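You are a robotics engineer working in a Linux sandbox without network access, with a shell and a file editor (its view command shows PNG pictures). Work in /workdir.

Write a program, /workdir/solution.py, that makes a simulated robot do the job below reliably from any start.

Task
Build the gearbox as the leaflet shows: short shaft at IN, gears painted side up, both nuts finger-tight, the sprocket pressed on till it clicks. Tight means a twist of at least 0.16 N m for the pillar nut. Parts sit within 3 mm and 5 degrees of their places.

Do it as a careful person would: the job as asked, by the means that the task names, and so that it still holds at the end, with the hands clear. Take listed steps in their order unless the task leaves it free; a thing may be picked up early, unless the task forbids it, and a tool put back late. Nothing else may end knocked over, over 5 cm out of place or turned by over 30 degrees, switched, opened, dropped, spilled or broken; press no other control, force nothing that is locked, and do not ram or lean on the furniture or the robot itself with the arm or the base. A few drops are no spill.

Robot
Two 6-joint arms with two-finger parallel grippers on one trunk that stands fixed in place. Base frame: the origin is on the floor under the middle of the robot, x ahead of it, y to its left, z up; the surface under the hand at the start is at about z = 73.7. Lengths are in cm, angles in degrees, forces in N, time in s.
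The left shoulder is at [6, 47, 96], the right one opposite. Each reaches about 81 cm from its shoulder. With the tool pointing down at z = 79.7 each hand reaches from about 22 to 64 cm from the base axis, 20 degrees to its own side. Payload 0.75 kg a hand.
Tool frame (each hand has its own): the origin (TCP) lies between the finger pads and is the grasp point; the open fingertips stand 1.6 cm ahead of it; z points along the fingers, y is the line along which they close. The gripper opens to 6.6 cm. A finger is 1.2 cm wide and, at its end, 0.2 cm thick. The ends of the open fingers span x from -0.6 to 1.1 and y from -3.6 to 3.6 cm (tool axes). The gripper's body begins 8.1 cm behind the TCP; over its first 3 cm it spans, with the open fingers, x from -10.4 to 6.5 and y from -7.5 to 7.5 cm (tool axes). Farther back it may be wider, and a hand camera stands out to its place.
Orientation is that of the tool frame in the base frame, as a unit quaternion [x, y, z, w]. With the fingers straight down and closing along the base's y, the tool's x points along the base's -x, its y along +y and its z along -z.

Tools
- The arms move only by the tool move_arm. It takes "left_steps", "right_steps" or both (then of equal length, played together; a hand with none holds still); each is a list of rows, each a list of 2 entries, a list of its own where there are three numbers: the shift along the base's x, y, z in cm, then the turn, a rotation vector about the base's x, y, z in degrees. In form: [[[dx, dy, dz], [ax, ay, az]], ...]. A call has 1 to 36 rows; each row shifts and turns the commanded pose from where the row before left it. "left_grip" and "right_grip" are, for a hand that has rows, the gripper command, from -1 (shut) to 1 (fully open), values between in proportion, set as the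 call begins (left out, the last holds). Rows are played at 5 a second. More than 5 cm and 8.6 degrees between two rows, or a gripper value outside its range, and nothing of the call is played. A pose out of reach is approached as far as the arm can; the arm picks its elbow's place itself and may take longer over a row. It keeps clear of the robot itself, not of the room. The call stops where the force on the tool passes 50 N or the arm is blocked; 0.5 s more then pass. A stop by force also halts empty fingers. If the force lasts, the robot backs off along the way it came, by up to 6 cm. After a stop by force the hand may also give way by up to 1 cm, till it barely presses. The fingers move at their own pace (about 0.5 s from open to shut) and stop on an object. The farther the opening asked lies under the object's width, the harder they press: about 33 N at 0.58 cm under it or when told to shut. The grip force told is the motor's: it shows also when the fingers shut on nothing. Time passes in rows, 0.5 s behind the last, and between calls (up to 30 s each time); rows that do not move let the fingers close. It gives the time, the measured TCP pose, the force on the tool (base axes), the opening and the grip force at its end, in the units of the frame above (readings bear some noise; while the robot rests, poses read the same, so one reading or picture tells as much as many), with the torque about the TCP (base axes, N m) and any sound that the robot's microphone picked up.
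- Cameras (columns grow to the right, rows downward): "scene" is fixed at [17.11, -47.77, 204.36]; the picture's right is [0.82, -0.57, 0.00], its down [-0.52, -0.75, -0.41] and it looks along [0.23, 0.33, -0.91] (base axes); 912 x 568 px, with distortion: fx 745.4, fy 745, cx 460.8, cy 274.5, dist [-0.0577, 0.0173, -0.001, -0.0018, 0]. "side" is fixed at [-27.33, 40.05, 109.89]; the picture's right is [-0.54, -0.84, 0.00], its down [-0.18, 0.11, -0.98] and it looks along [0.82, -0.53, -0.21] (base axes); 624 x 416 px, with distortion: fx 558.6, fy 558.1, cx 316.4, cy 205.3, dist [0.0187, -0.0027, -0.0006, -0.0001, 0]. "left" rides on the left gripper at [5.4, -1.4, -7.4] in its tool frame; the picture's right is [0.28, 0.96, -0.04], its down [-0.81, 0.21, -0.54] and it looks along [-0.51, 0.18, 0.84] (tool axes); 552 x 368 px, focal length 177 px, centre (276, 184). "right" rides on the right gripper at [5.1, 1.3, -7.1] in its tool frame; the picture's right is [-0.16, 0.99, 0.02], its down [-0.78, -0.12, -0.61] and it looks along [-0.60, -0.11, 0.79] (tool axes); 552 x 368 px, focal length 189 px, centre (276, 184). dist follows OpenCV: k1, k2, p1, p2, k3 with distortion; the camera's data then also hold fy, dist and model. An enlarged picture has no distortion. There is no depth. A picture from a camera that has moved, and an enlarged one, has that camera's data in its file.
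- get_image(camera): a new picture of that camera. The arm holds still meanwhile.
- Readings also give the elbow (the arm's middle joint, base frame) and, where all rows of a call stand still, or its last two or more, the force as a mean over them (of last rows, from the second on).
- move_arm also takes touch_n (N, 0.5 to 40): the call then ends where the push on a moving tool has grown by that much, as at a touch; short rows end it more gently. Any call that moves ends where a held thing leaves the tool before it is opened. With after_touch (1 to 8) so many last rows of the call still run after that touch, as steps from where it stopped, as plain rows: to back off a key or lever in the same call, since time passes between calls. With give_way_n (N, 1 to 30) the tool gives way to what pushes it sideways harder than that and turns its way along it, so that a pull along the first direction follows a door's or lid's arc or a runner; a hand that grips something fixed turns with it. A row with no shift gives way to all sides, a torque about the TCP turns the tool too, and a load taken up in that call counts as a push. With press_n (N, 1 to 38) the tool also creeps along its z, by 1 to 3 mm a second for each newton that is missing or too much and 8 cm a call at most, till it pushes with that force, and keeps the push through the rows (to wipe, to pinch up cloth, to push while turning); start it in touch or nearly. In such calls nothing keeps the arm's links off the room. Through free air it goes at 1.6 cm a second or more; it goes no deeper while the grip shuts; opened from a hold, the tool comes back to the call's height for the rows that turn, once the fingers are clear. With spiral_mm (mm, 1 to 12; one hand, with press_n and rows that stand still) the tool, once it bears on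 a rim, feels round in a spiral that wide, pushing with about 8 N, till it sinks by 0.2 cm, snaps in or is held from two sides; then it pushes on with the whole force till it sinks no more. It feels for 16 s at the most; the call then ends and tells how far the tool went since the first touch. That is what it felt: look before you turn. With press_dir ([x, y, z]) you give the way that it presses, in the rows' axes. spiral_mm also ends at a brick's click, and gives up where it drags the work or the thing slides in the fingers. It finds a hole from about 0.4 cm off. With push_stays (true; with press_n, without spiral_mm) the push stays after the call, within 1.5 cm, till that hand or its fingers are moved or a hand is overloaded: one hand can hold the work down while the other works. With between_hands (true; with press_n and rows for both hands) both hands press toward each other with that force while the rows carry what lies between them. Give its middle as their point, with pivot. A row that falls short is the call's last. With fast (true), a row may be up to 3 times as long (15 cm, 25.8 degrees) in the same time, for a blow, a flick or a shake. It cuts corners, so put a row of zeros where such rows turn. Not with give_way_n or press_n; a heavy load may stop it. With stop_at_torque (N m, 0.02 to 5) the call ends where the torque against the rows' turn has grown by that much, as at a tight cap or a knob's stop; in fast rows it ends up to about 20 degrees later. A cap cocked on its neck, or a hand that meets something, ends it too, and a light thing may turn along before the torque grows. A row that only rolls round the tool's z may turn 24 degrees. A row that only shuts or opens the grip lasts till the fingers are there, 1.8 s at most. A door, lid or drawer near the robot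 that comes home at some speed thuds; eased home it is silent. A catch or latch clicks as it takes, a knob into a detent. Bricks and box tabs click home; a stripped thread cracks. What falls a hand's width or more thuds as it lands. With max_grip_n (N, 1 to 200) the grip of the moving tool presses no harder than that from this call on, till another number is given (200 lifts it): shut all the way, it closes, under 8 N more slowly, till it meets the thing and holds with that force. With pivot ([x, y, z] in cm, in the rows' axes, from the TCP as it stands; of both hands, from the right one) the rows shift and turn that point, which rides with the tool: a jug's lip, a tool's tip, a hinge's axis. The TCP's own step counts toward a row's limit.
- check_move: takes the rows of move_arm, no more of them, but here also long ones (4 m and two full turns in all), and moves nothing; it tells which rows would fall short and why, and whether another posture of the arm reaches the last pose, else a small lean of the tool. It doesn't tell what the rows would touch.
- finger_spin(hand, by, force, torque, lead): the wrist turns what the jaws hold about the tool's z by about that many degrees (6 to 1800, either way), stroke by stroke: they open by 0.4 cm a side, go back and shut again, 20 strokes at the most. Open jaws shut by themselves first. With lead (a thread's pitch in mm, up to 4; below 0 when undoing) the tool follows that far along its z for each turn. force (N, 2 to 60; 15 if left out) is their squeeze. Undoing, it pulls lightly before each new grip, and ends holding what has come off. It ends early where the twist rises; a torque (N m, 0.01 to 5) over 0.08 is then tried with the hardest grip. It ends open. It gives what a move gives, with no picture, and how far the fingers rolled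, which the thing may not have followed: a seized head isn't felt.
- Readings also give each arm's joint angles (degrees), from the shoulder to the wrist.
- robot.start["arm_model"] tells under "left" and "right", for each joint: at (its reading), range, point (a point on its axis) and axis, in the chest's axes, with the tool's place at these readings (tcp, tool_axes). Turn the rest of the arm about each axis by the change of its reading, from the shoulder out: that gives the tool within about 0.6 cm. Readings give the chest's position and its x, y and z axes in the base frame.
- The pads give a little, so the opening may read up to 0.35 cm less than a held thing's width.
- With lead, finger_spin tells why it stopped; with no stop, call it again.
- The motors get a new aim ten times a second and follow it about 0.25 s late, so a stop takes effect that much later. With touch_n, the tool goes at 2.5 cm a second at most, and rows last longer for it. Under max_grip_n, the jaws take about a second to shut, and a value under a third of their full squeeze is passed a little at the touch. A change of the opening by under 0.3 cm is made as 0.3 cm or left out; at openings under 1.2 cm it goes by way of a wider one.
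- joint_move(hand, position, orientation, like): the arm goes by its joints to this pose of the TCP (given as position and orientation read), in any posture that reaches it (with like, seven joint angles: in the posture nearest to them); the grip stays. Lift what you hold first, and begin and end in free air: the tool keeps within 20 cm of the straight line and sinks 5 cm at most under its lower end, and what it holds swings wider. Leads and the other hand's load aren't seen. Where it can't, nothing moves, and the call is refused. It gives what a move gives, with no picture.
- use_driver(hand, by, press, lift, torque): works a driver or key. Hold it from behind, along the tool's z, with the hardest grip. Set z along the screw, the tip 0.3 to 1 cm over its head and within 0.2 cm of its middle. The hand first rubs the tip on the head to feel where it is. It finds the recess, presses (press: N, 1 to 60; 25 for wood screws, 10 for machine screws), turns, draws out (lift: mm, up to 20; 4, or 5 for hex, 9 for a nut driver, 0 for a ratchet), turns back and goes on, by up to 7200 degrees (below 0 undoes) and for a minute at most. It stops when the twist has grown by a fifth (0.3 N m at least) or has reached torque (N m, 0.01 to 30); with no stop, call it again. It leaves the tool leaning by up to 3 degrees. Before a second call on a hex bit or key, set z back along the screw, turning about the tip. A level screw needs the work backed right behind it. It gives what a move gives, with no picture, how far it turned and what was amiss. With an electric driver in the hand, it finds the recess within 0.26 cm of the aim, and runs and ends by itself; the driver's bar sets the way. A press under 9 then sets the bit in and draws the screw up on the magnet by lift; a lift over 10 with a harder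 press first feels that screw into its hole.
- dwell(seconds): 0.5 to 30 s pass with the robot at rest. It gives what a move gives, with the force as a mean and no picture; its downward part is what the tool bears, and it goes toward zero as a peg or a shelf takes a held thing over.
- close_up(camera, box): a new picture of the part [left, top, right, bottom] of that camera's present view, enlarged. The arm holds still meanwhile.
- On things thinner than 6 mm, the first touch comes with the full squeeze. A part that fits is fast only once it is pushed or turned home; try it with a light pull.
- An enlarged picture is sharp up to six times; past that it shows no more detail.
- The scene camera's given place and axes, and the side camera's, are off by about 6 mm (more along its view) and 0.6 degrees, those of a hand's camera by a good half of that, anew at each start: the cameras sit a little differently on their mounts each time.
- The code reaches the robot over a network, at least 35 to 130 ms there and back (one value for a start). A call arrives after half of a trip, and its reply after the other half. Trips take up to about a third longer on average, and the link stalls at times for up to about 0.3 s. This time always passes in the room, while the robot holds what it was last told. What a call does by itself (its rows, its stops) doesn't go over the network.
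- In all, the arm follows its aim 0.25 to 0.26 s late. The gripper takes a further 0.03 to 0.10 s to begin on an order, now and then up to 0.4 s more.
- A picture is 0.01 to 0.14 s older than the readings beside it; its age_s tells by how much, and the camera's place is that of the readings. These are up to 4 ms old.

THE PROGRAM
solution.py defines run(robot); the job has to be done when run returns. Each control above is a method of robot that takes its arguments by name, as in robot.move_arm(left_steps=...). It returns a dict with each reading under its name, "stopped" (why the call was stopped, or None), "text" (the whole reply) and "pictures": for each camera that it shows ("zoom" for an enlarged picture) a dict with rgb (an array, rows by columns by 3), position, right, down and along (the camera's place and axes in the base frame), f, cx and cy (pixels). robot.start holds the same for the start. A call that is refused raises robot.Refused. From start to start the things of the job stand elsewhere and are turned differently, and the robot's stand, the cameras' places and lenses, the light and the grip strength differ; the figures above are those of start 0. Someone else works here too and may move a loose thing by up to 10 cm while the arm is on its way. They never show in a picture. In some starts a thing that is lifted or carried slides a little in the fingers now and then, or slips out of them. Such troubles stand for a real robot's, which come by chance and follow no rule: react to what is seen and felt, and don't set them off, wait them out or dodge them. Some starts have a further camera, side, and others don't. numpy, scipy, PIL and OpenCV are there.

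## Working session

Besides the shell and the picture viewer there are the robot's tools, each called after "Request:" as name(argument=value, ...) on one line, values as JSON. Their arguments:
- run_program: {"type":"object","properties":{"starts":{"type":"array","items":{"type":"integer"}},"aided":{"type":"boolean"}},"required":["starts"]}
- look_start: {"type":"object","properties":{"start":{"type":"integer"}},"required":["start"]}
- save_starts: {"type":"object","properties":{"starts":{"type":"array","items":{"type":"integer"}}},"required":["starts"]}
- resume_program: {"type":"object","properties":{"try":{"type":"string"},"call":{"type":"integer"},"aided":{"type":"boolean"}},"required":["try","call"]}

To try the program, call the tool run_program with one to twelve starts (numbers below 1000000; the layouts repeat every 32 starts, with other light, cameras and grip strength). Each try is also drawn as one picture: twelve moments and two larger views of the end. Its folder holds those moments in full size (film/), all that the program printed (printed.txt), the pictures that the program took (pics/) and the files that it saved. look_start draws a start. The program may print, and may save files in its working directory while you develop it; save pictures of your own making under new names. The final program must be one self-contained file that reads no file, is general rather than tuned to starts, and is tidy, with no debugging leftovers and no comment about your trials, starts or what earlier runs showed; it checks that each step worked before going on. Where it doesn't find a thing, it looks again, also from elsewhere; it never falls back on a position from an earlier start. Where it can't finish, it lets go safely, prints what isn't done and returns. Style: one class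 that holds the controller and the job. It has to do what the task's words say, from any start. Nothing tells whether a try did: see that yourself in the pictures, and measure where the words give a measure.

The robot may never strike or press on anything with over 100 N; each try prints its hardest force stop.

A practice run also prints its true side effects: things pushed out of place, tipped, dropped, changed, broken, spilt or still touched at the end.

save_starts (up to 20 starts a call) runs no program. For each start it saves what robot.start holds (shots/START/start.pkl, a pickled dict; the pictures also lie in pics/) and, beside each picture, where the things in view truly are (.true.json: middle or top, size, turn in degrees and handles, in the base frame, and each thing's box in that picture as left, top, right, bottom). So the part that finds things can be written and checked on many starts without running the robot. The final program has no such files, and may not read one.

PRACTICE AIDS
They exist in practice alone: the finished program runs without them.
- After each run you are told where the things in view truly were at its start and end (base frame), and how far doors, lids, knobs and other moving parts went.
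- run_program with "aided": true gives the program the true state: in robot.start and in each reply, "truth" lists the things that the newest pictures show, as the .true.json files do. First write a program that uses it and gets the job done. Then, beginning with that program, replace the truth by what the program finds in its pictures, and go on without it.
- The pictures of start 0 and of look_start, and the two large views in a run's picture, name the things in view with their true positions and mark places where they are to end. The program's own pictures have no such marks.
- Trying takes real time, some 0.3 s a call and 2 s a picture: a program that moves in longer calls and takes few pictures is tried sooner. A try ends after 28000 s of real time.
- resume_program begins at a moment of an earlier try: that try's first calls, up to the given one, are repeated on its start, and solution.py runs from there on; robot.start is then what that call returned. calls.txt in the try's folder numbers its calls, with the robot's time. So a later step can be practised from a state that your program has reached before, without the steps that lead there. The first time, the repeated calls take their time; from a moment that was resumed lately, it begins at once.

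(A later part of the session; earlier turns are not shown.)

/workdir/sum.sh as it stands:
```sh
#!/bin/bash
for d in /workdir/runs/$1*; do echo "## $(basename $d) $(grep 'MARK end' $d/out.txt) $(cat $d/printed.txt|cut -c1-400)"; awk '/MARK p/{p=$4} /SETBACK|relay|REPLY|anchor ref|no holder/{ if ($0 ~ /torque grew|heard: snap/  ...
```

```bash
cd /workdir && cat src/47_survey* src/50_plan*
```

```text
    # ------------------------------------------------------------------ survey of the table

    def overview(self):
        """Parks the arms and takes a scene picture."""
        for arm in sorted(self.arms, key=lambda arm: arm is not self.busy):
            if np.abs(self.angles(arm) - PARKED).max() > 10:
                self.travel(arm, PARKED)
        self.busy = None
        return view_of(self.call("get_image", camera="scene")["pictures"]["scene"])

    def scan(self):
        """A scene picture, and enlarged ones of the table around the housing."""
        whole = self.latest = self.overview()
        size = np.array(whole.masked.shape[::-1])
        table = np.mgrid[-27:24, -48:42, :1].reshape(3, -1).T
        pixels = project(whole, carry(inverse(whole.frame) @ self.housing, table))
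        corners = [size * index * 2 // 9 for index in np.ndindex(4, 4)]
        boxes = [np.r_[corner, corner + size // 3].tolist() for corner in corners
                 if (np.abs(pixels - corner - size / 6) < size / 7).all(1).any()]
        return [whole] + [view_of(self.call("close_up", camera="scene", box=box)["pictures"]["zoom"]) for box in boxes]

    def peer(self, place, height, arms=None):
        """Brings a hand camera high over a place, with the fingers behind it; gives the arm."""
        options = []
        for arm in arms or self.able:
            balls = gripper_balls(6.6, arm.mount[:3, 3]) + [0, 0, 0, 1]
            for toward in range(0, 360, 10):
                tool = self.hover(arm, leaning(place - 3 * about_z(toward)[:3, 0], toward, 32), height)
                away = length((carry(tool, NIP) - place)[:2])
                options.append((self.rate(arm, [tool], balls, self.obstacles()) + 0.2 * away, arm, tool))
        cost, arm, tool = min(options, key=lambda option: option[0])
        if cost == np.inf:
            raise Setback("no hand camera gets over the place")
        self.reach_for(arm, tool, grip=6.6)
        return arm

    def tour(self, places, radius):
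        """Yields a hand camera's pictures of places around the housing, each with the housing's pose in its frame."""
        for place in carry(self.housing, places):
            try:
                arm = self.peer(place, 17)
            except self.mishaps:
                continue
            yield self.look(arm, place + 3 * UP, radius), inverse(self.camera(arm)) @ self.housing

    def find_housing(self):
        """Looks for the housing with the scene camera, and failing that with each hand's camera."""
        model = self.model_of(housing_edges, HOUSING_SOLIDS)
        for arm in (None, *self.arms):
            if arm:
                self.reach_for(arm, leaning(carry(BENCH, (-8, 16 * arm.side, 28)), -60 * arm.side, 35), grip=6.6)
            view = self.snap(arm) if arm else self.overview()
            table = inverse(view.frame) @ BENCH
            best = max((self.search([view], model, table @ pose((x, y, 0)), 2.7, 12, 12.5, 0.3, range(-48, 49, 4))[0]
                        for x in (-10, 14) for y in range(-48, 49, 24)), key=lambda match: match.score)
            self.note("scene housing", "%.2f" % best.score, (view.frame @ best.frame)[:3, 3])
            if best.score > 0.34:
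                self.housing, self.doubt = view.frame @ best.frame, FIRST_DOUBT
                return
        raise Setback("the housing is nowhere to be seen")

    def align_scene(self, views):
        """Ties the scene camera to the housing, once the housing's pose and scale are measured."""
        model = self.model_of(housing_edges, HOUSING_SOLIDS)
        guess = self.search(views, model, inverse(views[0].frame) @ self.housing, 2.7, 5, 12.5, 0.15, (-1, 0, 1))[0]
        fit = fit_edges(views, model, guess.frame, [1, 1, 0.1, 0.05, 0.05, 2], (5, 4, 3))
        self.note("scene", guess.score, fit.support)
        self.scene = fit.frame

    def holder_matches(self, views, frame):
        model = self.model_of(holder_edges, HOLDER_SOLIDS)
        found = [self.search(views, model, frame @ pose((0, y, 0)), 2.5, 14, 6, 0.12, (-3, 0, 3)) for y in (-22, 22)]
        return sorted(sum(found, []), key=lambda match: -match.score)

    def find_shafts(self, views, frame):
        """Finds the holder, and tells its shafts apart by their heights and by the short one being the darker."""
        best = self.holder_matches(views, frame)[0]
        model = self.model_of(holder_edges, HOLDER_SOLIDS)
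        fit = fit_edges(views, model, best.frame, [1, 1, 0.2, 0.001, 0.001, 3], (4, 3, 2))
        sockets = [fit.frame @ pose(np.multiply(socket, self.scale)) for socket in SOCKETS]

        def likeness(order):
            shapes = [self.search(views, self.model_of(shaft.edges, shaft.solids), socket, shaft.height * self.scale,
                                  0.25, 5, 0.06)[0].score for shaft, socket in zip(self.parts, order)]
            dark, light = (self.colour_of(views, shaft, socket).sum() for shaft, socket in zip(self.parts, order))
            self.note("holder", best.score, fit.support, shapes, dark, light)
            return sum(shapes) + 0.5 * (light - dark) / (light + dark + 1)

        if best.score > 0.4 and fit.support > 0.55:
            self.fixtures.append(set_up(HOLDER_SOLIDS, self.housing @ inverse(frame) @ fit.frame, self.scale))
            for shaft, socket in zip(self.parts, max(sockets, sockets[::-1], key=likeness)):
                shaft.frame = shaft.socket = self.housing @ inverse(frame) @ socket
        else:
            self.note("no holder", best.score, fit.support)

    def find_holder(self, views):
        """Has a hand camera look at the likeliest places of the holder, then at the rest of the table."""
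        likely = [(inverse(self.scene) @ match.frame)[:3, 3] for match in self.holder_matches(views, self.scene)[:2]]
        for views, frame in self.tour(likely + LOOKOUTS, 8):
            self.find_shafts(views, frame)
            if self.parts[0].frame is not None:
                return
        raise Setback("the shafts are nowhere to be seen")

    def find_leaflet(self, view, beside):
        """A leaflet's foot is the long line at the back of the table at which the picture turns brightest."""
        feet = []
        for yaw in range(-30, 31, 2):
            plan = plan_of([view], self.scene @ pose((15, beside, 0)) @ about_z(yaw), (12, 40), 0.3)
            white = plan.image.min(-1)
            rise = (np.clip(white[3:] - white[:-3], 0, 60) - 25) * (plan.seen[3:] & plan.seen[:-3])
            rise = ndimage.uniform_filter1d(rise, 136, axis=1, mode="constant")
            feet.append((rise.max(), plan.frame @ pose(plan.grid[1:-2].reshape(-1, 3)[rise.argmax()])))
        rise, foot = max(feet, key=lambda foot: foot[0])
        self.note("leaflet", rise, carry(inverse(self.scene) @ foot, [[0, 20.5, 0], [0, -20.5, 0]])[:, :2].round().tolist())
        if rise > 4:
            self.fixtures.append(set_up(LEAFLET_SOLIDS, self.housing @ inverse(self.scene) @ foot, 1))

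    def find_clutter(self, views):
        """Marks the places where the picture has corners that no known thing accounts for."""
        plan = plan_of(views, self.scene @ pose((-3, -12, 0)), (19, 38), 0.2)
        tensor = ndimage.gaussian_filter(np.einsum("aijc,bijc->ijab", plan.slopes, plan.slopes), (2, 2, 0, 0))
        busy = ndimage.maximum_filter(np.linalg.eigvalsh(tensor)[..., 0] > 30, 3)[::5, ::5]
        camera = self.housing @ inverse(self.scene)
        known = np.vstack([self.solids(), *self.fixtures]) + solid(0, 0, 1.3, -1, 0.8)
        places = in_sight(carry(camera @ plan.frame, plan.grid[::5, ::5][busy]), camera[:3, 3], known)
        self.clutter = np.array([solid(x, y, 0.4, z, z + 3) for x, y, z in places]).reshape(-1, 8)

    def doubts(self, frame):
        """How often a part was sought at a place in vain."""
        return sum(length((frame - place)[:2, 3]) < 1.5 for place in self.misleading)

    def novelty(self, guise, frame):
        """The share of a part's place where the scene picture has changed since the start."""
        pixels = project(self.before, carry(self.scene @ inverse(self.housing) @ frame, self.outline(guise)))
        then, now = (sample(view.image, pixels) / view.image[::8, ::8].mean() for view in (self.before, self.latest))
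        return np.mean(length(now - then) > 0.14)

    def sightings_of(self, views, frame, guises):
        """Likely places of some kinds of part on the table; `frame` is the housing's pose in the camera's frame."""
        sightings = []
        for x, y in np.mgrid[-19:14:16, -40:25:16].reshape(2, -1).T:
            tile = frame @ pose((x, y, 1.2))
            fine, coarse = plan_of(views, tile, 11, 0.08), plan_of(views, tile, 17, 0.2)
            for guise in guises if fine.seen.any() else ():
                found = matches(coarse if self.size_of(guise) > 4 else fine, self.model_of(guise.edges, guise.solids),
                                1.2, 8, self.yaws_of(guise))
                for match in self.judge(views, guise, [match for match in found if match.score > 0.4]):
                    place = self.housing @ inverse(frame) @ match.frame
                    score = match.score * 0.75 ** self.doubts(place)
                    score *= min(1, 1.4 * self.novelty(guise, place)) if guise.roll > 0 else 1
                    if score > (0.6 if guise.shape in ("gear", "bearing") and not guise.roll else 0.46):
                        sightings.append(Record(score=score, guise=guise, frame=place))
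        return sorted(sightings, key=lambda sighting: 0.15 * bool(sighting.guise.roll) - sighting.score)

    def find_parts(self, views, frame, wanted):
        """Gives the wanted parts their places.  Only one that has met with a setback may have fallen over."""
        guises = {(guise.name, guise.roll): guise for part in wanted for guise in part.guises
                  if (guise.name in self.upset if guise.roll else guise.shape != "shaft")}
        for sighting in self.sightings_of(views, frame, guises.values()):
            guise, place = sighting.guise, sighting.frame
            part = next((part for part in wanted if part.name == guise.name and part.frame is None), None)
            room = outside(np.vstack([self.solids()[1:], *self.fixtures]), place[:3, 3])[0].min()
            if part and room > 0.6:
                assume(part, guise, place)
                self.note("found", part.name, part.roll, "%.2f" % sighting.score, self.truly(part, place))

    def survey(self, views):
        """Finds all loose parts in the scene pictures, and those that don't show there with the hand cameras."""
        loose = [part for part in self.parts if part.stage == "loose"]
        for part in loose:
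            assume(part, part.guises[0], None if part.socket is None or self.doubts(part.socket) else part.socket)
        self.find_parts(views, self.scene, loose)
        self.find_clutter(views)
        tour = self.tour(LOOKOUTS, 12)
        while any(part.frame is None for part in loose) and (sight := next(tour, None)):
            self.find_parts(*sight, [part for part in loose if part.frame is None])
        for part in loose:
            part.frame = part.socket if part.frame is None else part.frame

    # ------------------------------------------------------------------ planning

    def obstacles(self, skip=None):
        return np.vstack([self.solids(skip), set_up([RIB_SOLID], self.housing, self.scale), PLATFORM, *self.fixtures])

    def clearance(self, arm, balls, tool, obstacles):
        """The least gap that the forearm and some balls that ride with the tool leave to obstacles and table."""
        wrist = tool[:3, 3] - arm.wrist * tool[:3, 2]
        elbow = (wrist + arm.shoulder) / 2 + UP * np.sqrt(max(arm.fore ** 2 - length(wrist - arm.shoulder) ** 2 / 4, 0))
        points = np.vstack([carry(tool, balls[:, :3]), np.linspace(wrist, elbow, 7)[1:5]])
        radii = np.r_[balls[:, 3], [3.5] * 4]
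        gaps = distance_to(obstacles[outside(obstacles, tool[:3, 3])[0] < 30], points)
        floor = np.where(radii > 0.1, points[:, 2] - self.housing[2, 3], 9)
        return (np.minimum(gaps, floor) - radii).min()

    def awkwardness(self, arm, tool):
        """A cost that grows as a pose nears the joints' limits, the stretched elbow or the stretched wrist.  Only the
        shoulder, which sags that way by itself, may come close to its limit."""
        angles = self.solve(arm, tool)
        if angles is None:
            return np.inf
        motors = angles - arm.errors[:6]
        least = np.maximum(arm.limits[:, 0], [-180, -180, 22, -150, 10, -180])
        room = np.r_[motors - least, arm.limits[:, 1] - motors]
        if room.min() < 0.4 or np.delete(room, 7).min() < 2.5:
            return np.inf
        return np.sum((8 / np.maximum(room, 2.3 + 0.08 * room)) ** 2) + 0.6 * (angles[5] < 0)

    def barred(self, arm, balls, tool):
        """Whether the arm, which goes by its motors' readings, would stop short of a pose to spare its platform."""
        angles = self.solve(arm, tool)
        believed = tool if angles is None else self.forward(arm, angles - arm.errors[:6])
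        return (distance_to([PLATFORM], carry(believed, balls[:, :3])) - balls[:, 3]).min() < 0.1

    def rate(self, arm, tools, balls, obstacles, bound=np.inf):
        """The cost of passing through some poses, if it is under a bound.  Clutter, whose height is a guess, only
        adds to it."""
        awkwardness = cost = max(self.awkwardness(arm, tool) for tool in (tools[0], tools[-1]))
        for tool in tools:
            gap = self.clearance(arm, balls, tool, obstacles) if cost < bound else -1
            cost = max(cost, awkwardness + 0.25 / (max(gap, 0) + 0.12) - 30 * min(gap, 0) + 60 * min(gap, 0) ** 2)
            if gap < -0.9 or cost >= bound or self.barred(arm, balls, tool):
                return np.inf
        for extra, weight in ((0, 8), (4, 2)):
            room = self.clearance(arm, balls, tools[0], self.clutter + solid(0, 0, 0, 0, extra))
            cost += weight * np.clip(0.5 - room, 0, 2)
        return cost

    @staticmethod
    def hover(arm, tool, height):
        """The tool raised by a height, and drawn toward the shoulder as far as the reach demands."""
        tool = raised(tool, height)
        wrist = tool[:3, 3] - arm.wrist * tool[:3, 2] - arm.shoulder
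        excess = max(0, length(wrist[:2]) - np.sqrt((arm.upper + arm.fore - 0.5) ** 2 - wrist[2] ** 2))
        return pose(-excess * wrist * [1, 1, 0] / length(wrist[:2])) @ tool

    def aloft(self, arm, tool):
        """The tool raised until it clears the gearbox, and so does what it holds."""
        lowest = carry(tool @ arm.hold, self.outline(arm.held))[:, 2].min() if arm.held else carry(tool, NIP)[2]
        return self.hover(arm, tool, max(0, self.housing[2, 3] + 13.5 - lowest))

    def travel(self, arm, target, grip=None):
        """Swings the arm to joint angles, by way of raised poses where the direct way is not clear."""
        if arm.adrift or np.abs(arm.bias).max() > 1.5:
            self.anchor(arm)
        balls = gripper_balls(max(self.opening(arm), grip or 0), arm.mount[:3, 3])
        if arm.held:
            balls = np.vstack([balls, np.insert(carry(arm.hold, self.outline(arm.held)), 3, 0.5, 1)])
        obstacles = np.vstack([self.obstacles(), self.clutter + solid(0, 0, 0, 0, 5)])
        ends, routes = [self.angles(arm), target], []
        for lift, tuck in ((0, 0), (4, 0), (8, 0), (8, 10), (14, 10), (14, 25), (25, 35)):
            stops = [ends[0]] + [end + [0, -lift - 0.5 * tuck, tuck, 0, 0, 0] for end in ends if lift] + [target]
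            path = [angles for start, end in zip(stops, stops[1:]) for angles in self.sweep(start, end)]
            gaps = [self.clearance(arm, balls, self.forward(arm, angles), obstacles) for angles in ends[:1] + path]
            routes.append((min(gaps), path))
            if min(gaps) >= min(2.0, 0.8 * gaps[0], 0.8 * gaps[-1]):
                break
        self.note("travel", arm.hand, len(routes), "%.1f" % max(route[0] for route in routes))
        self.play(arm, max(routes, key=lambda route: route[0])[1], grip)

    def reach_for(self, arm, tool, grip=None):
        """Brings a hand to a pose in free air, after the other one has made way."""
        if self.busy is not None and self.busy is not arm:
            self.travel(self.busy, WAITING)
        self.busy = arm
        self.travel(arm, self.joints_for(arm, tool), grip)

    def outline(self, part):
        """Points on the rims of a part's solids."""
        rims = [oblong(half_x, half_y, z, ANY, (x, y), -0.3, (3, 12)) if half_x else circle(radius, z, count=12)
                for x, y, radius, low, high, half_x, half_y, _ in part.solids for z in (low, high)]
        return np.vstack(rims)[:, :3] * self.scale

    def size_of(self, part):
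        return length(self.outline(part)[:, :2]).max()

    def yaws_of(self, part):
        """The turns at which to look for a part."""
        return np.arange(0, part.period, min(part.period / 6, max(4, 12 / self.size_of(part)))) if part.period else [0]

    def seat_of(self, part):
        return self.housing @ pose(part.seat * self.scale)

    def entry_height(self, part):
        """How far over its seat a part first meets what it goes on or into."""
        top = DECK if part.shape == "shaft" else {IN: 9.45, OUT: 11.05}.get(part.seat[1], STUD_TOP)
        return (top - part.seat[2]) * self.scale

    def best_grasp(self, arm, part, frame, lean, shift, slack, bound=np.inf):
        """The cost and pose of the best grip on a part that stands at a frame, with room for a shift from there."""
        width = part.width * self.scale
        balls = np.vstack([gripper_balls(opening, arm.mount[:3, 3]) for opening in (width, min(6.6, width + slack))])
        obstacles = self.obstacles(part)
        headings = np.arange(90, 450, part.period if part.period >= 180 else 5)
        tools = [frame @ leaning(part.nip * self.scale, toward, lean) for toward in headings]
        costs = np.full(len(tools), np.inf)
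        for ease, index in sorted((self.awkwardness(arm, tool), index) for index, tool in enumerate(tools)):
            if ease < min(bound, *costs):
                poses = [pose(share * shift) @ tools[index] for share in (0, 0.5, 1)]
                costs[index] = self.rate(arm, poses, balls, obstacles, min(bound, *costs))
        return costs.min(), tools[costs.argmin()]

    def choose(self, part, start, end, shift=LIFT, relay=False):
        """The hand and lean that best suit both a part's place and the place that it is to go to."""
        options = [Record(cost=np.inf)]
        leans, roll = (STANDING.leans + BACK_LEANS, 0) if relay else (part.leans, part.roll)
        for rank, lean in enumerate(leans):
            for arm in self.able if min(option.cost for option in options) > 0.1 * rank ** 2 + 0.8 else ():
                taking, grasp = self.best_grasp(arm, part, start, lean, LIFT, 1.2)
                if taking < np.inf:
                    taking *= 1 + part.misses.count((arm.hand, lean))
                    placing, tool = self.best_grasp(arm, upright(part) if roll else part, end, lean + roll, shift, 0.6)
                    options.append(Record(cost=taking + 1.5 * placing + 0.1 * rank ** 2, arm=arm, lean=lean, roll=roll,
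                                          grasp=grasp, end=end, arrival=tool))
        return min(options, key=lambda option: option.cost)

    def refine(self, part, plan):
        """Fits a plan to where the part was seen.  In a tight place it also tries narrower fingers, other leans, and
        a grip that is higher up or farther out."""
        outward = turn([0, 0, heading(carry(inverse(part.frame), plan.arm.shoulder))]) @ [-1, 0, 1]
        trials = [(plan.lean + change, 0.3 * offset, 0.8)
                  for offset in (0 * UP, UP, outward) for change in (0, -1, 1, -2, 2, -3, 3, -4, 4)]
        plan.cost, plan.nip, plan.slack = np.inf, part.nip, 0.8
        for lean, offset, slack in [(plan.lean, 0 * UP, 1.2)] + trials:
            cost, grasp = self.best_grasp(plan.arm, variant(part, nip=part.nip + offset), part.frame, lean, LIFT, slack)
            cost += 12 * length(offset)
            if cost < plan.cost:
                vars(plan).update(cost=cost, lean=lean, nip=part.nip + offset, slack=slack, grasp=grasp)
            if plan.cost < AWKWARD:
                break
        self.note("refine", plan.cost, plan.lean, plan.nip, plan.slack)

    def plan_for(self, part, start):
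        if part.roll < 0:
            return Record(cost=np.inf)
        return self.choose(part, start, self.seat_of(part), UP * (self.entry_height(part) + 1.3))

    def hardship(self, part, frame, foreseen=True):
        """The least cost of picking a part up at a pose, if foreseen with the gearbox as it will stand by then."""
        earlier = self.parts[:[each is part for each in self.parts].index(True) * foreseen]
        fixtures, cost = self.fixtures, HOPELESS
        self.fixtures = fixtures + [set_up(each.solids, self.seat_of(each), self.scale) for each in earlier]
        for lean in STANDING.leans + BACK_LEANS:
            for arm in self.able if cost > 1.5 else ():
                cost = min(cost, self.best_grasp(arm, part, frame, lean, LIFT, 1.2, cost)[0])
        self.fixtures = fixtures
        return cost

    def ways_out(self, part, obstacles):
        """Yields each free direction in which a part can slide to a handy place, with its distance and cost."""
        rim = carry(part.frame, self.outline(part))
        for toward in range(0, 360, 90 if part.period >= 180 else 15):
            way = (part.frame @ about_z(toward))[:3, 0]
            for distance in np.arange(2, 17, 1.5):
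                if distance_to(obstacles, rim + distance * way).min() < -0.15:
                    break
                cost = self.hardship(part, pose(distance * way) @ part.frame)
                if cost < AWKWARD:
                    yield way, distance, 2 * cost + 0.5 * distance
                if cost < 1.5:
                    break

    def plan_raking(self, part, rods):
        """How best to push a part to a handy place: with the shut fingertips, or else with the foot of a rod."""
        tips, plans = variant(part, width=0.2, nip=UP * -0.1, period=0), [Record(cost=np.inf)]
        obstacles = np.vstack([self.obstacles(part), self.clutter])
        for way, distance, cost in sorted(self.ways_out(part, obstacles), key=lambda option: option[2]):
            radius = (self.outline(part) @ part.frame[:3, :3].T @ way).max() + 0.6
            start = pose(0.6 * UP - (radius + RUN_UP) * way) @ part.frame
            for rod, effort in [(tips, cost)] + [(rod, cost + 6) for rod in rods]:
                if distance_to(obstacles, start[None, :3, 3])[0] > 0.6 and effort < min(plan.cost for plan in plans):
                    plan = self.choose(rod, start if rod is tips else rod.frame, start, distance * way, rod is tips)
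                    plans.append(variant(plan, cost=plan.cost + effort, rod=None if rod is tips else rod,
                                         way=way, distance=distance, radius=radius))
        return min(plans, key=lambda plan: plan.cost)

    def free_spots(self, part):
        """Places on the table in front of the housing with room for a part; the most central first."""
        obstacles = np.vstack([self.obstacles(part), self.clutter])
        spots = [self.housing @ pose((x, y, 0)) @ about_z(yaw)
                 for x in np.arange(-19, -8, 2.5) for y in range(-21, 22, 3) for yaw in (0, 180)]
        spots = [spot for spot in spots if outside(obstacles, carry(spot, self.outline(part))[:, None])[0].min() > 2.2]
        return sorted(spots, key=lambda spot: max(length(spot[:3, 3] - arm.shoulder) for arm in self.able))

    def plan_strokes(self, nut):
        """The hand, lean and range of headings that allow the longest strokes on a nut."""
        seat, obstacles, options = self.seat_of(nut), self.obstacles(nut), []
        for arm in self.able:
            balls = gripper_balls(3.4, arm.mount[:3, 3])
            headings = heading(seat[:3, 3] - arm.shoulder) + np.arange(5, 360, 5)
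            for lean in (0, -12, -19, -26, -32, -38, -44):
                tools = [leaning(carry(seat, UP * 0.6), toward, lean) for toward in headings]
                costs = np.array([self.rate(arm, [tool, raised(tool, 2)], balls, obstacles) for tool in tools])
                runs, count = ndimage.label(costs < 4)
                for run in (headings[runs == k + 1] for k in range(count)):
                    span = min(300, (run[-1] - run[0] - 24) // 60 * 60)
                    options.append(Record(arm=arm, lean=lean, span=span, first=run.mean() + span / 2 + 12))
        best = max(options, key=lambda option: option.span + option.lean, default=Record(span=0))
        if best.span < 60:
            raise Setback("the nut is out of reach for turning")
        return best
```

```bash
cd /workdir && cat src/60_hand*
```

```text
    # ------------------------------------------------------------------ handling

    def grasp_for(self, part, plan, height=0.0):
        """The planned grasp, moved to where the part was last seen and some way up the part's axis."""
        toward = heading((inverse(part.frame) @ plan.grasp)[:3, 0])
        if part.period >= 180:
            toward += wrap(90 - toward, 180)
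        return part.frame @ leaning(plan.nip * self.scale + UP * height, toward, plan.lean)

    def pinch(self, arm, part, grasp):
        """Comes down on a part from just above it and shuts the fingers."""
        self.settle_at(arm, pose(2.3 * part.frame[:3, 2]) @ grasp, 0.2, 0.5)
        self.slide_to(arm, grasp, 0.5, free=False)
        if self.miss(arm, grasp)[2] > 0.65:
            raise Setback(f"the fingers don't get down beside the {part.name}")
        self.settle_at(arm, grasp, 0.15, 0.1)
        self.settle_at(arm, grasp, 0.3, 0.3, tries=3)
        self.note("at grasp", self.miss(arm, grasp), arm.bias)
        self.set_grip(arm, 0)
        self.note("gripped", self.opening(arm), "%.2f" % (part.width * self.scale))
        if abs(self.opening(arm) - part.width * self.scale + 0.15) > 0.35:
            raise Setback(f"the fingers missed the {part.name}")
        arm.held, part.stage = part, "held"
        arm.hold = inverse(self.tool(arm)) @ part.frame
        arm.hold[1, 3] -= carry(arm.hold, part.nip * self.scale)[1]

    def take(self, part, plan):
        """Picks a part up.  A tool that leans backward has its camera underneath, so it looks from above first."""
        arm, sighted = plan.arm, plan.lean > 0
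        part.misses.append((arm.hand, plan.lean))
        self.misleading += [part.frame] * (part.roll > 0)
        if sighted:
            self.reach_for(arm, self.aloft(arm, plan.grasp), grip=6.6)
        else:
            self.peer(part.frame[:3, 3], 14, [arm])
        self.spot(arm, part, 2.0)
        self.refine(part, plan)
        if np.abs(self.joints_for(arm, self.aloft(arm, plan.grasp)) - self.angles(arm)).max() > 25:
            self.reach_for(arm, self.aloft(arm, plan.grasp))
        self.slide_to(arm, self.grasp_for(part, plan, 2.6), 1.5, grip=part.width * self.scale + plan.slack)
        if sighted:
            self.spot(arm, part, 0.6)
        self.pinch(arm, part, self.grasp_for(part, plan))
        part.misses.pop()
        self.slide_to(arm, self.grasp_for(part, plan, 3), 0.5, free=False)
        if sighted and not part.roll:
            self.look_at_held(arm)
        self.slide_to(arm, self.aloft(arm, self.tool(arm)), 1.5)
        if plan.roll:
            assume(part, part.guises[0], plan.end)
            arm.hold = inverse(leaning(part.nip * self.scale, 0, plan.lean + plan.roll))

    def look_at_held(self, arm):
        self.look(arm, carry(self.tool(arm) @ arm.hold, UP * arm.held.height), self.size_of(arm.held) + 1.5)

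    @staticmethod
    def tool_for(arm, frame, toward):
        """The tool's pose that stands the held part at a frame, turned about its axis to suit a heading."""
        spin, period = wrap(toward - heading((frame @ inverse(arm.hold))[:3, 0])), arm.held.period
        return frame @ about_z(period * round(spin / period) if period >= 180 else spin) @ inverse(arm.hold)

    def shortfall(self, arm, tool):
        """How much higher the held part is than it would be at a pose of the tool."""
        return self.miss(arm, tool, arm.hold[:3, 3])[2]

    def thread_on(self, arm, lean):
        """Lines the held part up over its seat and starts it; gives the tool's pose with the part seated."""
        part = arm.held
        entry = self.entry_height(part)
        depth = min(1.0, entry - 0.4)
        toward = heading(self.best_grasp(arm, part, self.seat_of(part), lean, UP * (entry + 1.3), 0.6)[1][:3, 0])
        seated = self.tool_for(arm, self.seat_of(part), toward)
        self.reach_for(arm, self.aloft(arm, seated))
        self.slide_to(arm, raised(seated, entry + 1.2))
        self.look_at_held(arm)
        for nudge in ((0, 0), (0, 0), (0.22, 0), (-0.22, 0), (0, 0.22), (0, -0.22)):
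            self.slide_to(arm, raised(self.tool_for(arm, self.seat_of(part), toward), entry + 0.45), 0.3)
            self.look_at_held(arm)
            seated = pose(turn([0, 0, toward]) @ (*nudge, 0)) @ self.tool_for(arm, self.seat_of(part), toward)
            self.settle_at(arm, raised(seated, entry + 0.3), 0.1, 0.25, arm.hold[:3, 3], 4)
            self.note("lined", self.miss(arm, raised(seated, entry), arm.hold[:3, 3]), turn_of(self.tool(arm) @ inverse(seated)))
            self.slide_to(arm, raised(seated, entry - depth), 0.25, free=False)
            if self.shortfall(arm, raised(seated, entry)) > -0.4:
                self.note("stuck", self.miss(arm, raised(seated, entry), arm.hold[:3, 3]))
                self.bear(arm, seated, 3, 0.15)
            self.note("entered", self.miss(arm, raised(seated, entry), arm.hold[:3, 3]), self.truly(part, self.tool(arm) @ arm.hold))
            if self.shortfall(arm, raised(seated, entry)) < (-0.15 if part.shape in PUSH_FITS else -0.33):
                return seated
            self.slide_to(arm, raised(seated, entry + 1.0), 0.5, free=False)
            if self.shortfall(arm, raised(seated, entry)) < 0.15:
                return seated
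        raise Setback(f"the {part.name} won't start")

    def bear(self, arm, seated, push, wiggle=0.0):
        """Changes the downward push on the held part, sinking a little and circling if asked to."""
        tool = raised(seated, max(self.shortfall(arm, seated), 0))
        shares = np.linspace(0, 1, 10 if wiggle else 4)
        shifts = [turn([0, 0, 450 * share])[:, 0] * wiggle * (share < 1) - UP * 0.3 * share * (push > 0)
                  for share in shares]
        self.play(arm, [self.joints_for(arm, pose(shift) @ tool) for shift in shifts], free=False, push=push)

    def press_home(self, arm, part, seated, pushes, wiggle=0.0):
        """Pushes a part toward its seat, only as hard as it takes."""
        for push in pushes:
            home = self.shortfall(arm, seated) < (0.8 if part.shape == "nut" else 0.12)
            force = length(self.state[arm.hand + "_contact_force"])
            if (self.clicked if part.shape == "sprocket" else home) or force > 43:
                break
            self.bear(arm, seated, push, wiggle)
            self.note("push", push, self.miss(arm, seated, arm.hold[:3, 3]), self.state[arm.hand + "_contact_force"], self.opening(arm), self.truly(part, self.tool(arm) @ arm.hold))
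        if arm.push:
            self.bear(arm, seated, 0)
        self.note("down", self.miss(arm, seated, arm.hold[:3, 3]))

    def lower(self, arm, seated):
        """Takes the held part down to its seat and lets go of it."""
        part = arm.held
        if part.shape in PUSH_FITS:
            self.press_home(arm, part, seated, (4, 6, 8, 10))
        else:
            self.slide_to(arm, seated, 0.5, free=False)
            self.press_home(arm, part, seated, (2, 4, 5), 0.15)
        self.let_go(arm, self.seat_of(part), "fitted")

    def let_go(self, arm, frame, stage):
        part = arm.held
        self.set_grip(arm, self.opening(arm) + 0.8)
        arm.held, part.frame, part.stage = None, frame, stage
        self.withdraw(arm)

    def withdraw(self, arm):
        """Draws the hand straight up until it is clear of the gearbox."""
        tool = self.tool(arm)
        rise = self.aloft(arm, tool)[2, 3] - tool[2, 3]
        stops = [self.hover(arm, tool, height) for height in rise * np.linspace(0, 1, int(rise) + 3)[1:] ** 1.5]
        self.play(arm, [self.joints_for(arm, stop) for stop in stops], free=False)

    def set_down(self, arm, spot):
        """Puts the held part on the table."""
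        lean = heading([-arm.hold[2, 2], arm.hold[0, 2]])
        tool = self.tool_for(arm, spot, heading(self.best_grasp(arm, arm.held, spot, lean, LIFT, 0.6)[1][:3, 0]))
        self.reach_for(arm, self.aloft(arm, tool))
        self.slide_to(arm, raised(tool, 2.6), 1.5)
        self.settle_at(arm, raised(tool, 2.6), 0.15, 0.5, tries=3)
        self.slide_to(arm, raised(tool, -0.2), 0.3, free=False)
        self.let_go(arm, spot, "loose")

    def relay(self, part, rolling=False):
        """Moves a part to a place from which a hand can take it to its seat; tells whether that was possible."""
        plans = [Record(cost=np.inf)]
        for spot in self.free_spots(part)[:36:3]:
            if plans[-1].cost > (AWKWARD if rolling else 1000):
                plan = self.choose(part, part.frame, raised(spot, part.drop * rolling), relay=not rolling)
                if plan.cost < np.inf and self.plan_for(upright(part) if part.roll < 0 else part, spot).cost < AWKWARD:
                    plans.append(plan)
        plan = min(plans, key=lambda plan: plan.cost)
        if plan.cost < np.inf:
            self.note("relay", part.name, plan.arm.hand, plan.lean, plan.roll, "%.1f" % plan.cost, plan.end[:3, 3])
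            self.take(part, plan)
            self.set_down(plan.arm, plan.end)
            part.frame = raised(plan.end, self.housing[2, 3] - plan.end[2, 3])
        return plan.cost < np.inf

    def rake(self, part, *rods):
        """Pushes a part out of a tight place; tells whether that was possible.  Behind a round part the pusher swings
        from side to side, so that the part can't slip past it."""
        self.spot(self.peer(part.frame[:3, 3], 14), part, 2.0)
        plan = self.plan_raking(part, rods)
        if plan.cost == np.inf:
            return False
        self.note("rake", part.name, plan.arm.hand, plan.lean, plan.rod and plan.rod.name, plan.way, plan.distance, plan.cost, part.frame[:3, 3])
        arm, tool, sway = plan.arm, plan.arrival, 0 if part.period >= 180 else 55
        if plan.rod:
            plan.rod.socket = plan.rod.frame
            self.take(plan.rod, plan)
        self.reach_for(arm, self.aloft(arm, tool), grip=0)
        if plan.rod:
            self.look_at_held(arm)
            tool = self.tool_for(arm, plan.end, heading(tool[:3, 0]))
        self.slide_to(arm, raised(tool, 2), 1.5)
        self.settle_at(arm, raised(tool, 2), 0.15, 0.4)
        self.slide_to(arm, tool, 0.3, free=False)
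        self.note("raking", self.miss(arm, tool))
        spoke = plan.radius * plan.way
        shifts = [advance * plan.way + spoke - turn([0, 0, sway * np.sin(8 * advance)]) @ spoke
                  for advance in np.arange(0, RUN_UP + plan.distance, 0.04 if sway else 0.2)]
        shifts += [shifts[-1] - back * plan.way for back in (0.3, 0.6)]
        self.play(arm, [self.joints_for(arm, pose(shift) @ tool) for shift in shifts], free=False)
        self.note("raked", self.miss(arm, pose(shifts[-1]) @ tool))
        part.frame = pose(plan.distance * plan.way) @ part.frame
        self.withdraw(arm)
        if plan.rod:
            self.lower(arm, self.thread_on(arm, plan.lean))
            self.persist(self.install, plan.rod)
        self.spot(self.peer(part.frame[:3, 3], 14), part, 3.0, part.guises)
        return True

    def tighten(self, nut):
        """Runs a nut down stroke by stroke.  It is tight once its corners force the shut fingers apart, which takes
        a twist of more than the grip force times the width of a flat."""
        plan = self.plan_strokes(nut)
        arm, gap = plan.arm, (inverse(self.seat_of(nut)) @ nut.frame)[2, 3]
        self.note("strokes", arm.hand, plan.lean, plan.span, gap)

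        def stance(angle, height):
            return leaning(carry(self.seat_of(nut), UP * (0.65 + max(height, 0))), plan.first - angle, plan.lean)

        def swing(start, end, height, **options):
            angles = np.linspace(start, end, int(abs(end - start) / 7.5) + 2)[1:]
            tools = [stance(angle, height - LEAD * max(angle - start, 0)) for angle in angles]
            return self.play(arm, [self.joints_for(arm, tool) for tool in tools], **options)

        self.reach_for(arm, self.aloft(arm, stance(0, gap)), grip=3.4)
        self.look(arm, nut.frame[:3, 3], 6)
        self.slide_to(arm, stance(0, gap + 1.3))
        angle = 0.0
        for _ in range(int(3000 / plan.span) + 1):
            self.slide_to(arm, stance(angle, gap), 0.4)
            self.settle_at(arm, stance(angle, gap), 0.2, 0.15, tries=2)
            self.settle_at(arm, stance(angle, gap), 0.3, 0.3)
            self.set_grip(arm, 0)
            self.note("stroke", "%.2f" % gap, self.miss(arm, stance(angle, gap)), self.opening(arm), self.truly(nut, self.seat_of(nut)))
            if not 0.95 < self.opening(arm) < 1.6:
                raise Setback("the fingers missed the nut")
            flats, trials, proofs = np.inf, 0, 0
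            while angle < plan.span - 1 or trials and angle < plan.span + 17:
                flats, end = min(flats, self.opening(arm)), angle + 8 if trials else plan.span
                stopped = swing(angle, end, gap, free=False, **({} if trials else {"stop_at_torque": 0.13}))
                if stopped:
                    end = np.clip(wrap(plan.first - heading(self.tool(arm)[:3, 0]) - 150) + 150, angle, end)
                angle, gap, spread = end, gap - LEAD * (end - angle), self.opening(arm) - flats
                self.note("swung", "%.0f" % angle, stopped, self.miss(arm, stance(angle, gap)), self.opening(arm), self.state[arm.hand + "_wrist_torque"][2], self.state[arm.hand + "_grip_force"], self.truly(nut, self.seat_of(nut)))
                proofs += spread > 0.025 and self.state[arm.hand + "_wrist_torque"][2] > 1.7 * TIGHT
                if spread > 0.075 or proofs > 1:
                    twist = self.state[arm.hand + "_grip_force"] * 0.0075 * self.scale
                    self.set_grip(arm, 3.4)
                    self.withdraw(arm)
                    return twist
                trials = 3 if stopped or spread > 0.035 and not trials else max(trials - 1, 0)
            self.set_grip(arm, 3.4)
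            swing(angle, angle - plan.span, gap + 0.3)
            angle -= plan.span
        raise Setback("the nut doesn't get tight")
```

```bash
cd /workdir && cat src/70_job* src/99_tail*
```

```text
    # ------------------------------------------------------------------ the job

    def inspect(self, part):
        """Looks at a part's seat from above; gives how far over it the part stands, or None."""
        seat = self.seat_of(part)
        arm = self.busy
        if arm is None or length((self.camera(arm) - seat)[:2, 3]) > 5:
            arm = self.peer(carry(self.housing, part.seat * [1, 1, 0]), 14)
        else:
            self.set_grip(arm, 6.6)
        height = self.height_over_seat(arm, part)
        if height is not None:
            part.frame, part.stage = raised(self.seat_of(part), max(height, 0)), "fitted"
        return height

    def handiest(self, part):
        """Plans how to fetch a loose part, which trades places with its twin if that is the handier one."""
        twins = [twin for twin in self.parts
                 if twin.name == part.name and twin.stage == "loose" and twin.frame is not None]
        if not twins:
            self.misleading = []
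            raise Setback(f"the {part.name} is nowhere to be seen")
        for twin in twins if part.name in self.upset else ():
            if twin.roll or twin.shape != "shaft":
                self.spot(self.peer(twin.frame[:3, 3], 14), twin, 3.0, twin.guises)
            else:
                self.spot_in_socket(self.peer(twin.socket[:3, 3], 15), twin)
        plan, twin = min(((self.plan_for(variant(twin, seat=part.seat), twin.frame), twin) for twin in twins),
                         key=lambda option: option[0].cost)
        own, other = variant(part, seat=twin.seat), variant(twin, seat=part.seat)
        vars(twin).update(vars(own))
        vars(part).update(vars(other))
        return plan

    def bring(self, part):
        """Takes a loose part to its seat, or to a better place on the table first."""
        plan = self.handiest(part)
        if part.roll < 0 and self.relay(part, rolling=True):
            return
        stuck = len(part.misses) > 2 or plan.cost > HOPELESS and self.hardship(part, part.frame) >= HOPELESS
        if part.roll or part.shape != "shaft":
            if stuck and self.rake(part):
                part.misses.clear()
                return
            if plan.cost > AWKWARD and self.relay(part):
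                return
        if plan.cost == np.inf:
            raise Setback(f"the {part.name} is out of reach")
        self.note("=====", part.name, plan.arm.hand, plan.lean, "%.1f" % plan.cost)
        self.take(part, plan)
        self.clicked = False
        self.lower(plan.arm, self.thread_on(plan.arm, plan.lean + plan.roll))

    def reseat(self, part):
        """Grips a part that stands too high on its seat and presses it down."""
        plan = self.choose(part, part.frame, part.frame)
        if plan.cost == np.inf:
            raise Setback(f"the {part.name} is stuck out of reach")
        arm = plan.arm
        self.reach_for(arm, self.aloft(arm, plan.grasp), grip=part.width * self.scale + 1.2)
        self.pinch(arm, part, plan.grasp)
        part.frame = (self.free_spots(part) or [part.frame])[0]
        self.lower(arm, self.tool_for(arm, self.seat_of(part), heading(plan.grasp[:3, 0])))

    def tamp(self, part):
        """Presses a push fit home with the fingertips, one on each side of the shaft."""
        straddle = variant(part, width=1.7, nip=UP * (part.height + 0.4))
        plan = self.choose(straddle, part.frame, part.frame)
        if plan.cost == np.inf:
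            raise Setback(f"the {part.name} is stuck out of reach")
        arm = plan.arm
        self.reach_for(arm, self.aloft(arm, plan.grasp), grip=6.6)
        self.look(arm, part.frame[:3, 3], 6)
        touching = pose(carry(part.frame, UP * part.height * self.scale) - carry(plan.grasp, HEEL)) @ plan.grasp
        arm.hold = inverse(touching) @ part.frame
        self.slide_to(arm, raised(touching, 2.4), grip=straddle.width * self.scale)
        self.settle_at(arm, raised(touching, 2.4), 0.15, 0.4)
        self.slide_to(arm, touching, 0.3, free=False)
        self.press_home(arm, part, self.seat_of(part) @ inverse(arm.hold), range(7, 32, 3))
        self.withdraw(arm)

    def secure(self, part):
        """Checks that a part is on its seat and makes it fast; tells whether it is done."""
        height = self.inspect(part)
        if height is None:
            part.frame, part.stage = None, "loose"
            raise Setback(f"the {part.name} is not on its seat")
        if part.shape == "nut":
            twist, height = self.tighten(part), self.inspect(part)
            return twist >= TIGHT and height is not None and height < 0.22
        if height < 0.2 and (self.clicked or part.shape != "sprocket"):
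            return True
        if part.shape in ("bearing", "sprocket"):
            self.tamp(part)
        else:
            self.reseat(part)
        return False

    def make_safe(self):
        """Puts down what the working hand holds and draws the hand clear."""
        arm = self.busy
        if arm is None:
            return
        if arm.held and self.opening(arm) < 0.5:
            arm.held.frame, arm.held.stage, arm.held = None, "loose", None
        if not arm.held and self.state[arm.hand + "_grip_force"] > 3:
            self.set_grip(arm, self.opening(arm) + 0.8)
        self.withdraw(arm)
        if arm.held:
            self.set_down(arm, arm.held.frame)

    def recover(self, parts):
        """Finds out how things stand after a setback.  A part that was lost from sight may be on its seat."""
        self.make_safe()
        for part in parts:
            self.upset.add(part.name)
            if part.frame is None:
                assume(part, part.guises[0], None)
                self.inspect(part)
            if part.stage == "loose":
                self.survey(self.scan())

    def persist(self, step, *parts, tries=14):
        """Repeats a step until it tells that it is done, and recovers from setbacks in between."""
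        trouble = None
        for _ in range(tries):
            try:
                if trouble:
                    self.recover(parts)
                    trouble = None
                if step(*parts):
                    return
            except self.mishaps as mishap:
                trouble = mishap
                self.note("SETBACK", mishap, None if isinstance(mishap, Setback) else __import__("traceback").format_exc())
        raise Setback(trouble or "a part won't go home")

    def install(self, part):
        """Takes a part one step further; tells whether it is done."""
        if part.stage == "loose":
            self.bring(part)
        return part.stage == "fitted" and self.secure(part)

    def prepare(self):
        """Finds the housing, calibrates the arms on it, and finds the parts."""
        self.find_housing()
        views = self.scan()
        self.before, self.fixtures = self.latest, []
        self.able = [arm for arm in self.arms[::-1]
                     if length(self.housing[:3, 3] - arm.shoulder) < 92 and self.calibrate(arm)]
        if not self.able:
            raise Setback("the hand cameras don't find the housing")
        self.align_scene(views)
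        for beside in (0, -60):
            self.find_leaflet(views[0], beside)
        self.find_holder(views)
        self.survey(views)
        return True

    def bring_forward(self, part, rod):
        """Moves a part that is shut in, or will be as the gearbox grows; tells whether nothing more can be done."""
        if rod.stage == "loose":
            self.persist(self.install, rod)
        if part.frame is None or len(part.misses) > 5:
            return True
        now, later = (self.hardship(part, part.frame, foreseen) for foreseen in (False, True))
        if now >= HOPELESS:
            part.misses.append(None)
            if self.rake(part, rod):
                return False
        if later >= min(now + 4, HOPELESS):
            self.relay(part)
        part.misses.clear()
        return True

    def stand_clear(self):
        self.make_safe()
        if self.busy:
            self.travel(self.busy, WAITING)
        return True

    def build(self):
        todo = list(self.parts)
        try:
            self.persist(self.prepare, tries=3)
            while todo:
                self.persist(self.install, todo[0])
                done = todo.pop(0)
                for part in todo if done.name == "long shaft" else ():
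                    self.persist(self.bring_forward, part, done)
        except Setback as setback:
            print(f"Stopped, as {setback}. Not done: {', '.join(part.name for part in todo)}.")
        try:
            self.persist(self.stand_clear, tries=3)
        except Setback as setback:
            print(f"The hand could not be drawn clear, as {setback}.")


def run(robot):
    GearboxBuilder(robot).build()
```

```bash
cd /workdir && ./sum.sh 035 20; cat dev/dev.py; cat dev/rake1.py; cat dev/cock1.py; cat dev/full.py
```

```text
## 035_start14 438 p311 MARK end t=878 Traceback (most recent call last):
  File "solution.py", line 1864, in run
    for p in x.parts[:2]: x.persist(x.install,p)
                          ~~~~~~~~~^^^^^^^^^^^^^
  File "solution.py", line 1751, in persist
    raise Setback(trouble or "a part won't go home")
RuntimeError: the long shaft is out of reach
   p1 109 p64 REPLY stopped in row 5 (left hand): the held thing left the tool []
   p1 138 p83 SETBACK the long shaft is not in its socket
   p1 163 p102 SETBACK the long shaft is out of reach
   p1 188 p121 SETBACK the long shaft is out of reach
   p1 213 p140 SETBACK the long shaft is out of reach
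   p1 238 p159 SETBACK the long shaft is out of reach
   p1 263 p178 SETBACK the long shaft is out of reach
   p1 288 p197 SETBACK the long shaft is out of reach
   p1 313 p216 SETBACK the long shaft is out of reach
   p1 338 p235 SETBACK the long shaft is out of reach
   p1 363 p254 SETBACK the long shaft is out of reach
   p1 388 p273 SETBACK the long shaft is out of reach
   p1 413 p292 SETBACK the long shaft is out of reach
   p1 438 p311 SETBACK the long shaft is out of reach
## 035_start26 215 p93 MARK end t=417 
## 035_start29 166 p88 MARK end t=310 

import pickle, time, traceback
np.set_printoptions(precision=2, suppress=True, linewidth=200)
KEEP=('housing','scale','doubt','fixtures','scene','clutter','clicked','upset','misleading')
NM={'bearing':'ball bearing','plate':'bearing plate','nut':'pillar nut','sprocket':'chain sprocket'}
class Dev(GearboxBuilder):
    def __init__(s, robot):
        s.log=[]; s.marks={}; s.n=0; s.npic=0; s.tag=''; s.out=open('out.txt','w'); s.things=robot.start.get('truth',[]); s.t0=time.time()
        if 'SNAP' in globals():
            s.n=SNAPN
            for c in('left','right','scene'):
                s.n+=1; robot.start['pictures'][c]=robot.get_image(camera=c)['pictures'][c]; s.log.append(dict(pic=s.npic,name='get_image',wall=0,args={})); s.npic+=1
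        super().__init__(robot)
    def say(s,*a): print(s.n,'p%d'%s.npic,*['%.2f'%v if isinstance(v,(float,np.floating)) else v for v in a if v is not None],file=s.out); s.out.flush()
    note=say
    def call(s,name,**k):
        c=time.process_time(); t=time.time(); s.n+=1; r=super().call(name,**k)
        if r.get('truth'): s.things=r['truth']
        e=dict(n=s.n,cpu=c,wall=time.time()-t,name=name,args=k,tag=s.tag,truth=r.get('truth'),state={a:b for a,b in s.state.items() if a not in('pictures','truth','arm_model')})
        if r.get('pictures'): e['pic']=s.npic; s.npic+=1; e['snap']=s.snapshot() if name=='get_image' else None
        extra=[l for l in r['text'].split('\n') if not l.startswith(('left','right','chest','time_s','taken','stop')) and 'times; it has' not in l]
        if extra or r['stopped']: s.say('REPLY',r['stopped'],extra)
        s.log.append(e); return r
    def snapshot(s):
        return pickle.dumps(dict(arms=[{k:v for k,v in vars(a).items() if k not in('held','lens')}|{'held':[i for i,p in enumerate(s.parts) if p is a.held]} for a in s.arms],parts=[(p.frame,p.stage,p.socket,p.roll) for p in s.parts],rest={k:getattr(s,k) for k in KEEP},able=[i for i,a in enumerate(s.arms) if any(a is b for b in s.able)],busy=[i for i,a in enumerate(s.arms) if a is s.busy]))
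    def mark(s,name): s.marks[name]=(s.n,s.snapshot()); s.say('MARK',name,'t=%d'%s.state['time_s'])
    def restore(s):
        import base64; d=pickle.loads(base64.b64decode(SNAP)); vars(s).update(d['rest']); s.busy=s.arms[d['busy'][0]] if d['busy'] else None; s.able=[s.arms[i] for i in d['able'][::-1]]
        for a,b in zip(s.arms,d['arms']): vars(a).update(b); a.held=s.parts[a.held[0]] if a.held else None
        for p,b in zip(s.parts,d['parts']): p.frame,p.stage=b[:2]; p.socket=b[2] if len(b)>2 else b[0] if p.shape=='shaft' else None; assume(p,[q for q in p.guises if q.roll==(b[3] if len(b)>3 else 0)][0],p.frame)
    def thing(s,name,near=None):
        c=[t for t in s.things if t['name']==name]
        if not c: return None
        return c[0] if near is None else min(c,key=lambda t:length(np.array(t['centre'][:len(near)])-near))
    def truly(s,part,F):
        P=carry(F,UP*part.height*s.scale/2); t=s.thing(NM.get(part.name,part.name),P)
        return t and 'TRUE %s y%d t%d'%(np.round(t['centre']-P,1),t['yaw'],t['tilt'])
    def install(s,part):
        m='p%d'%[p is part for p in s.parts].index(True)
        if m not in s.marks: s.mark(m)
        return super().install(part)
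    def make_safe(s):
        s.mark('safe%d'%s.n); super().make_safe()
    def tighten(s,nut):
        s.mark('t%d'%[p is nut for p in s.parts].index(True)); r=super().tighten(nut); s.say('TWIST',r); return r
    def save(s):
        st={a:b for a,b in s.robot.start.items() if a!='pictures'}; s.mark('end')
        pickle.dump(s.marks,open('marks.pkl','wb')); pickle.dump((st,s.log),open('log.pkl','wb')); s.say('wall',time.time()-s.t0,'cpu',time.process_time(),{n:round(sum(e['wall'] for e in s.log if e['name']==n)) for n in {e['name'] for e in s.log}})
def run(robot):
    x=Dev(robot)
    try:
        x.prepare(); x.mark('prep')
        for p in x.parts[:2]: x.persist(x.install,p)
        x.mark('shafts')
        for p in x.parts[2:]:
            F=p.frame; x.persist(x.bring_forward,p,x.parts[1],tries=5)
            if length((F-p.frame)[:2,3])>1: x.say('AFTER',p.name,p.frame[:3,3],x.truly(p,p.frame),x.hardship(p,p.frame))
    except Exception: traceback.print_exc()
    x.save()
def run(robot):
    x=Dev(robot)
    try:
        x.restore(); x.lose_track(); x.busy=x.arms[0]; a,b=x.parts[:2]; a.frame,a.stage=x.seat_of(a),'fitted'; b.frame=None
        x.recover([b]); x.persist(x.install,b,tries=4)
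    except Exception: traceback.print_exc()
    x.save()
def run(robot):
    x=Dev(robot)
    try:
        if 'SNAP' in globals():
            x.restore(); x.prepare=lambda:True; x.bring_forward=lambda p:True; first=FIRST; inst=x.install
            x.install=lambda p: inst(p) if [q is p for q in x.parts].index(True)>=first else True
        x.build(); x.call('get_image',camera='scene')
    except Exception: traceback.print_exc()
    x.save()
```

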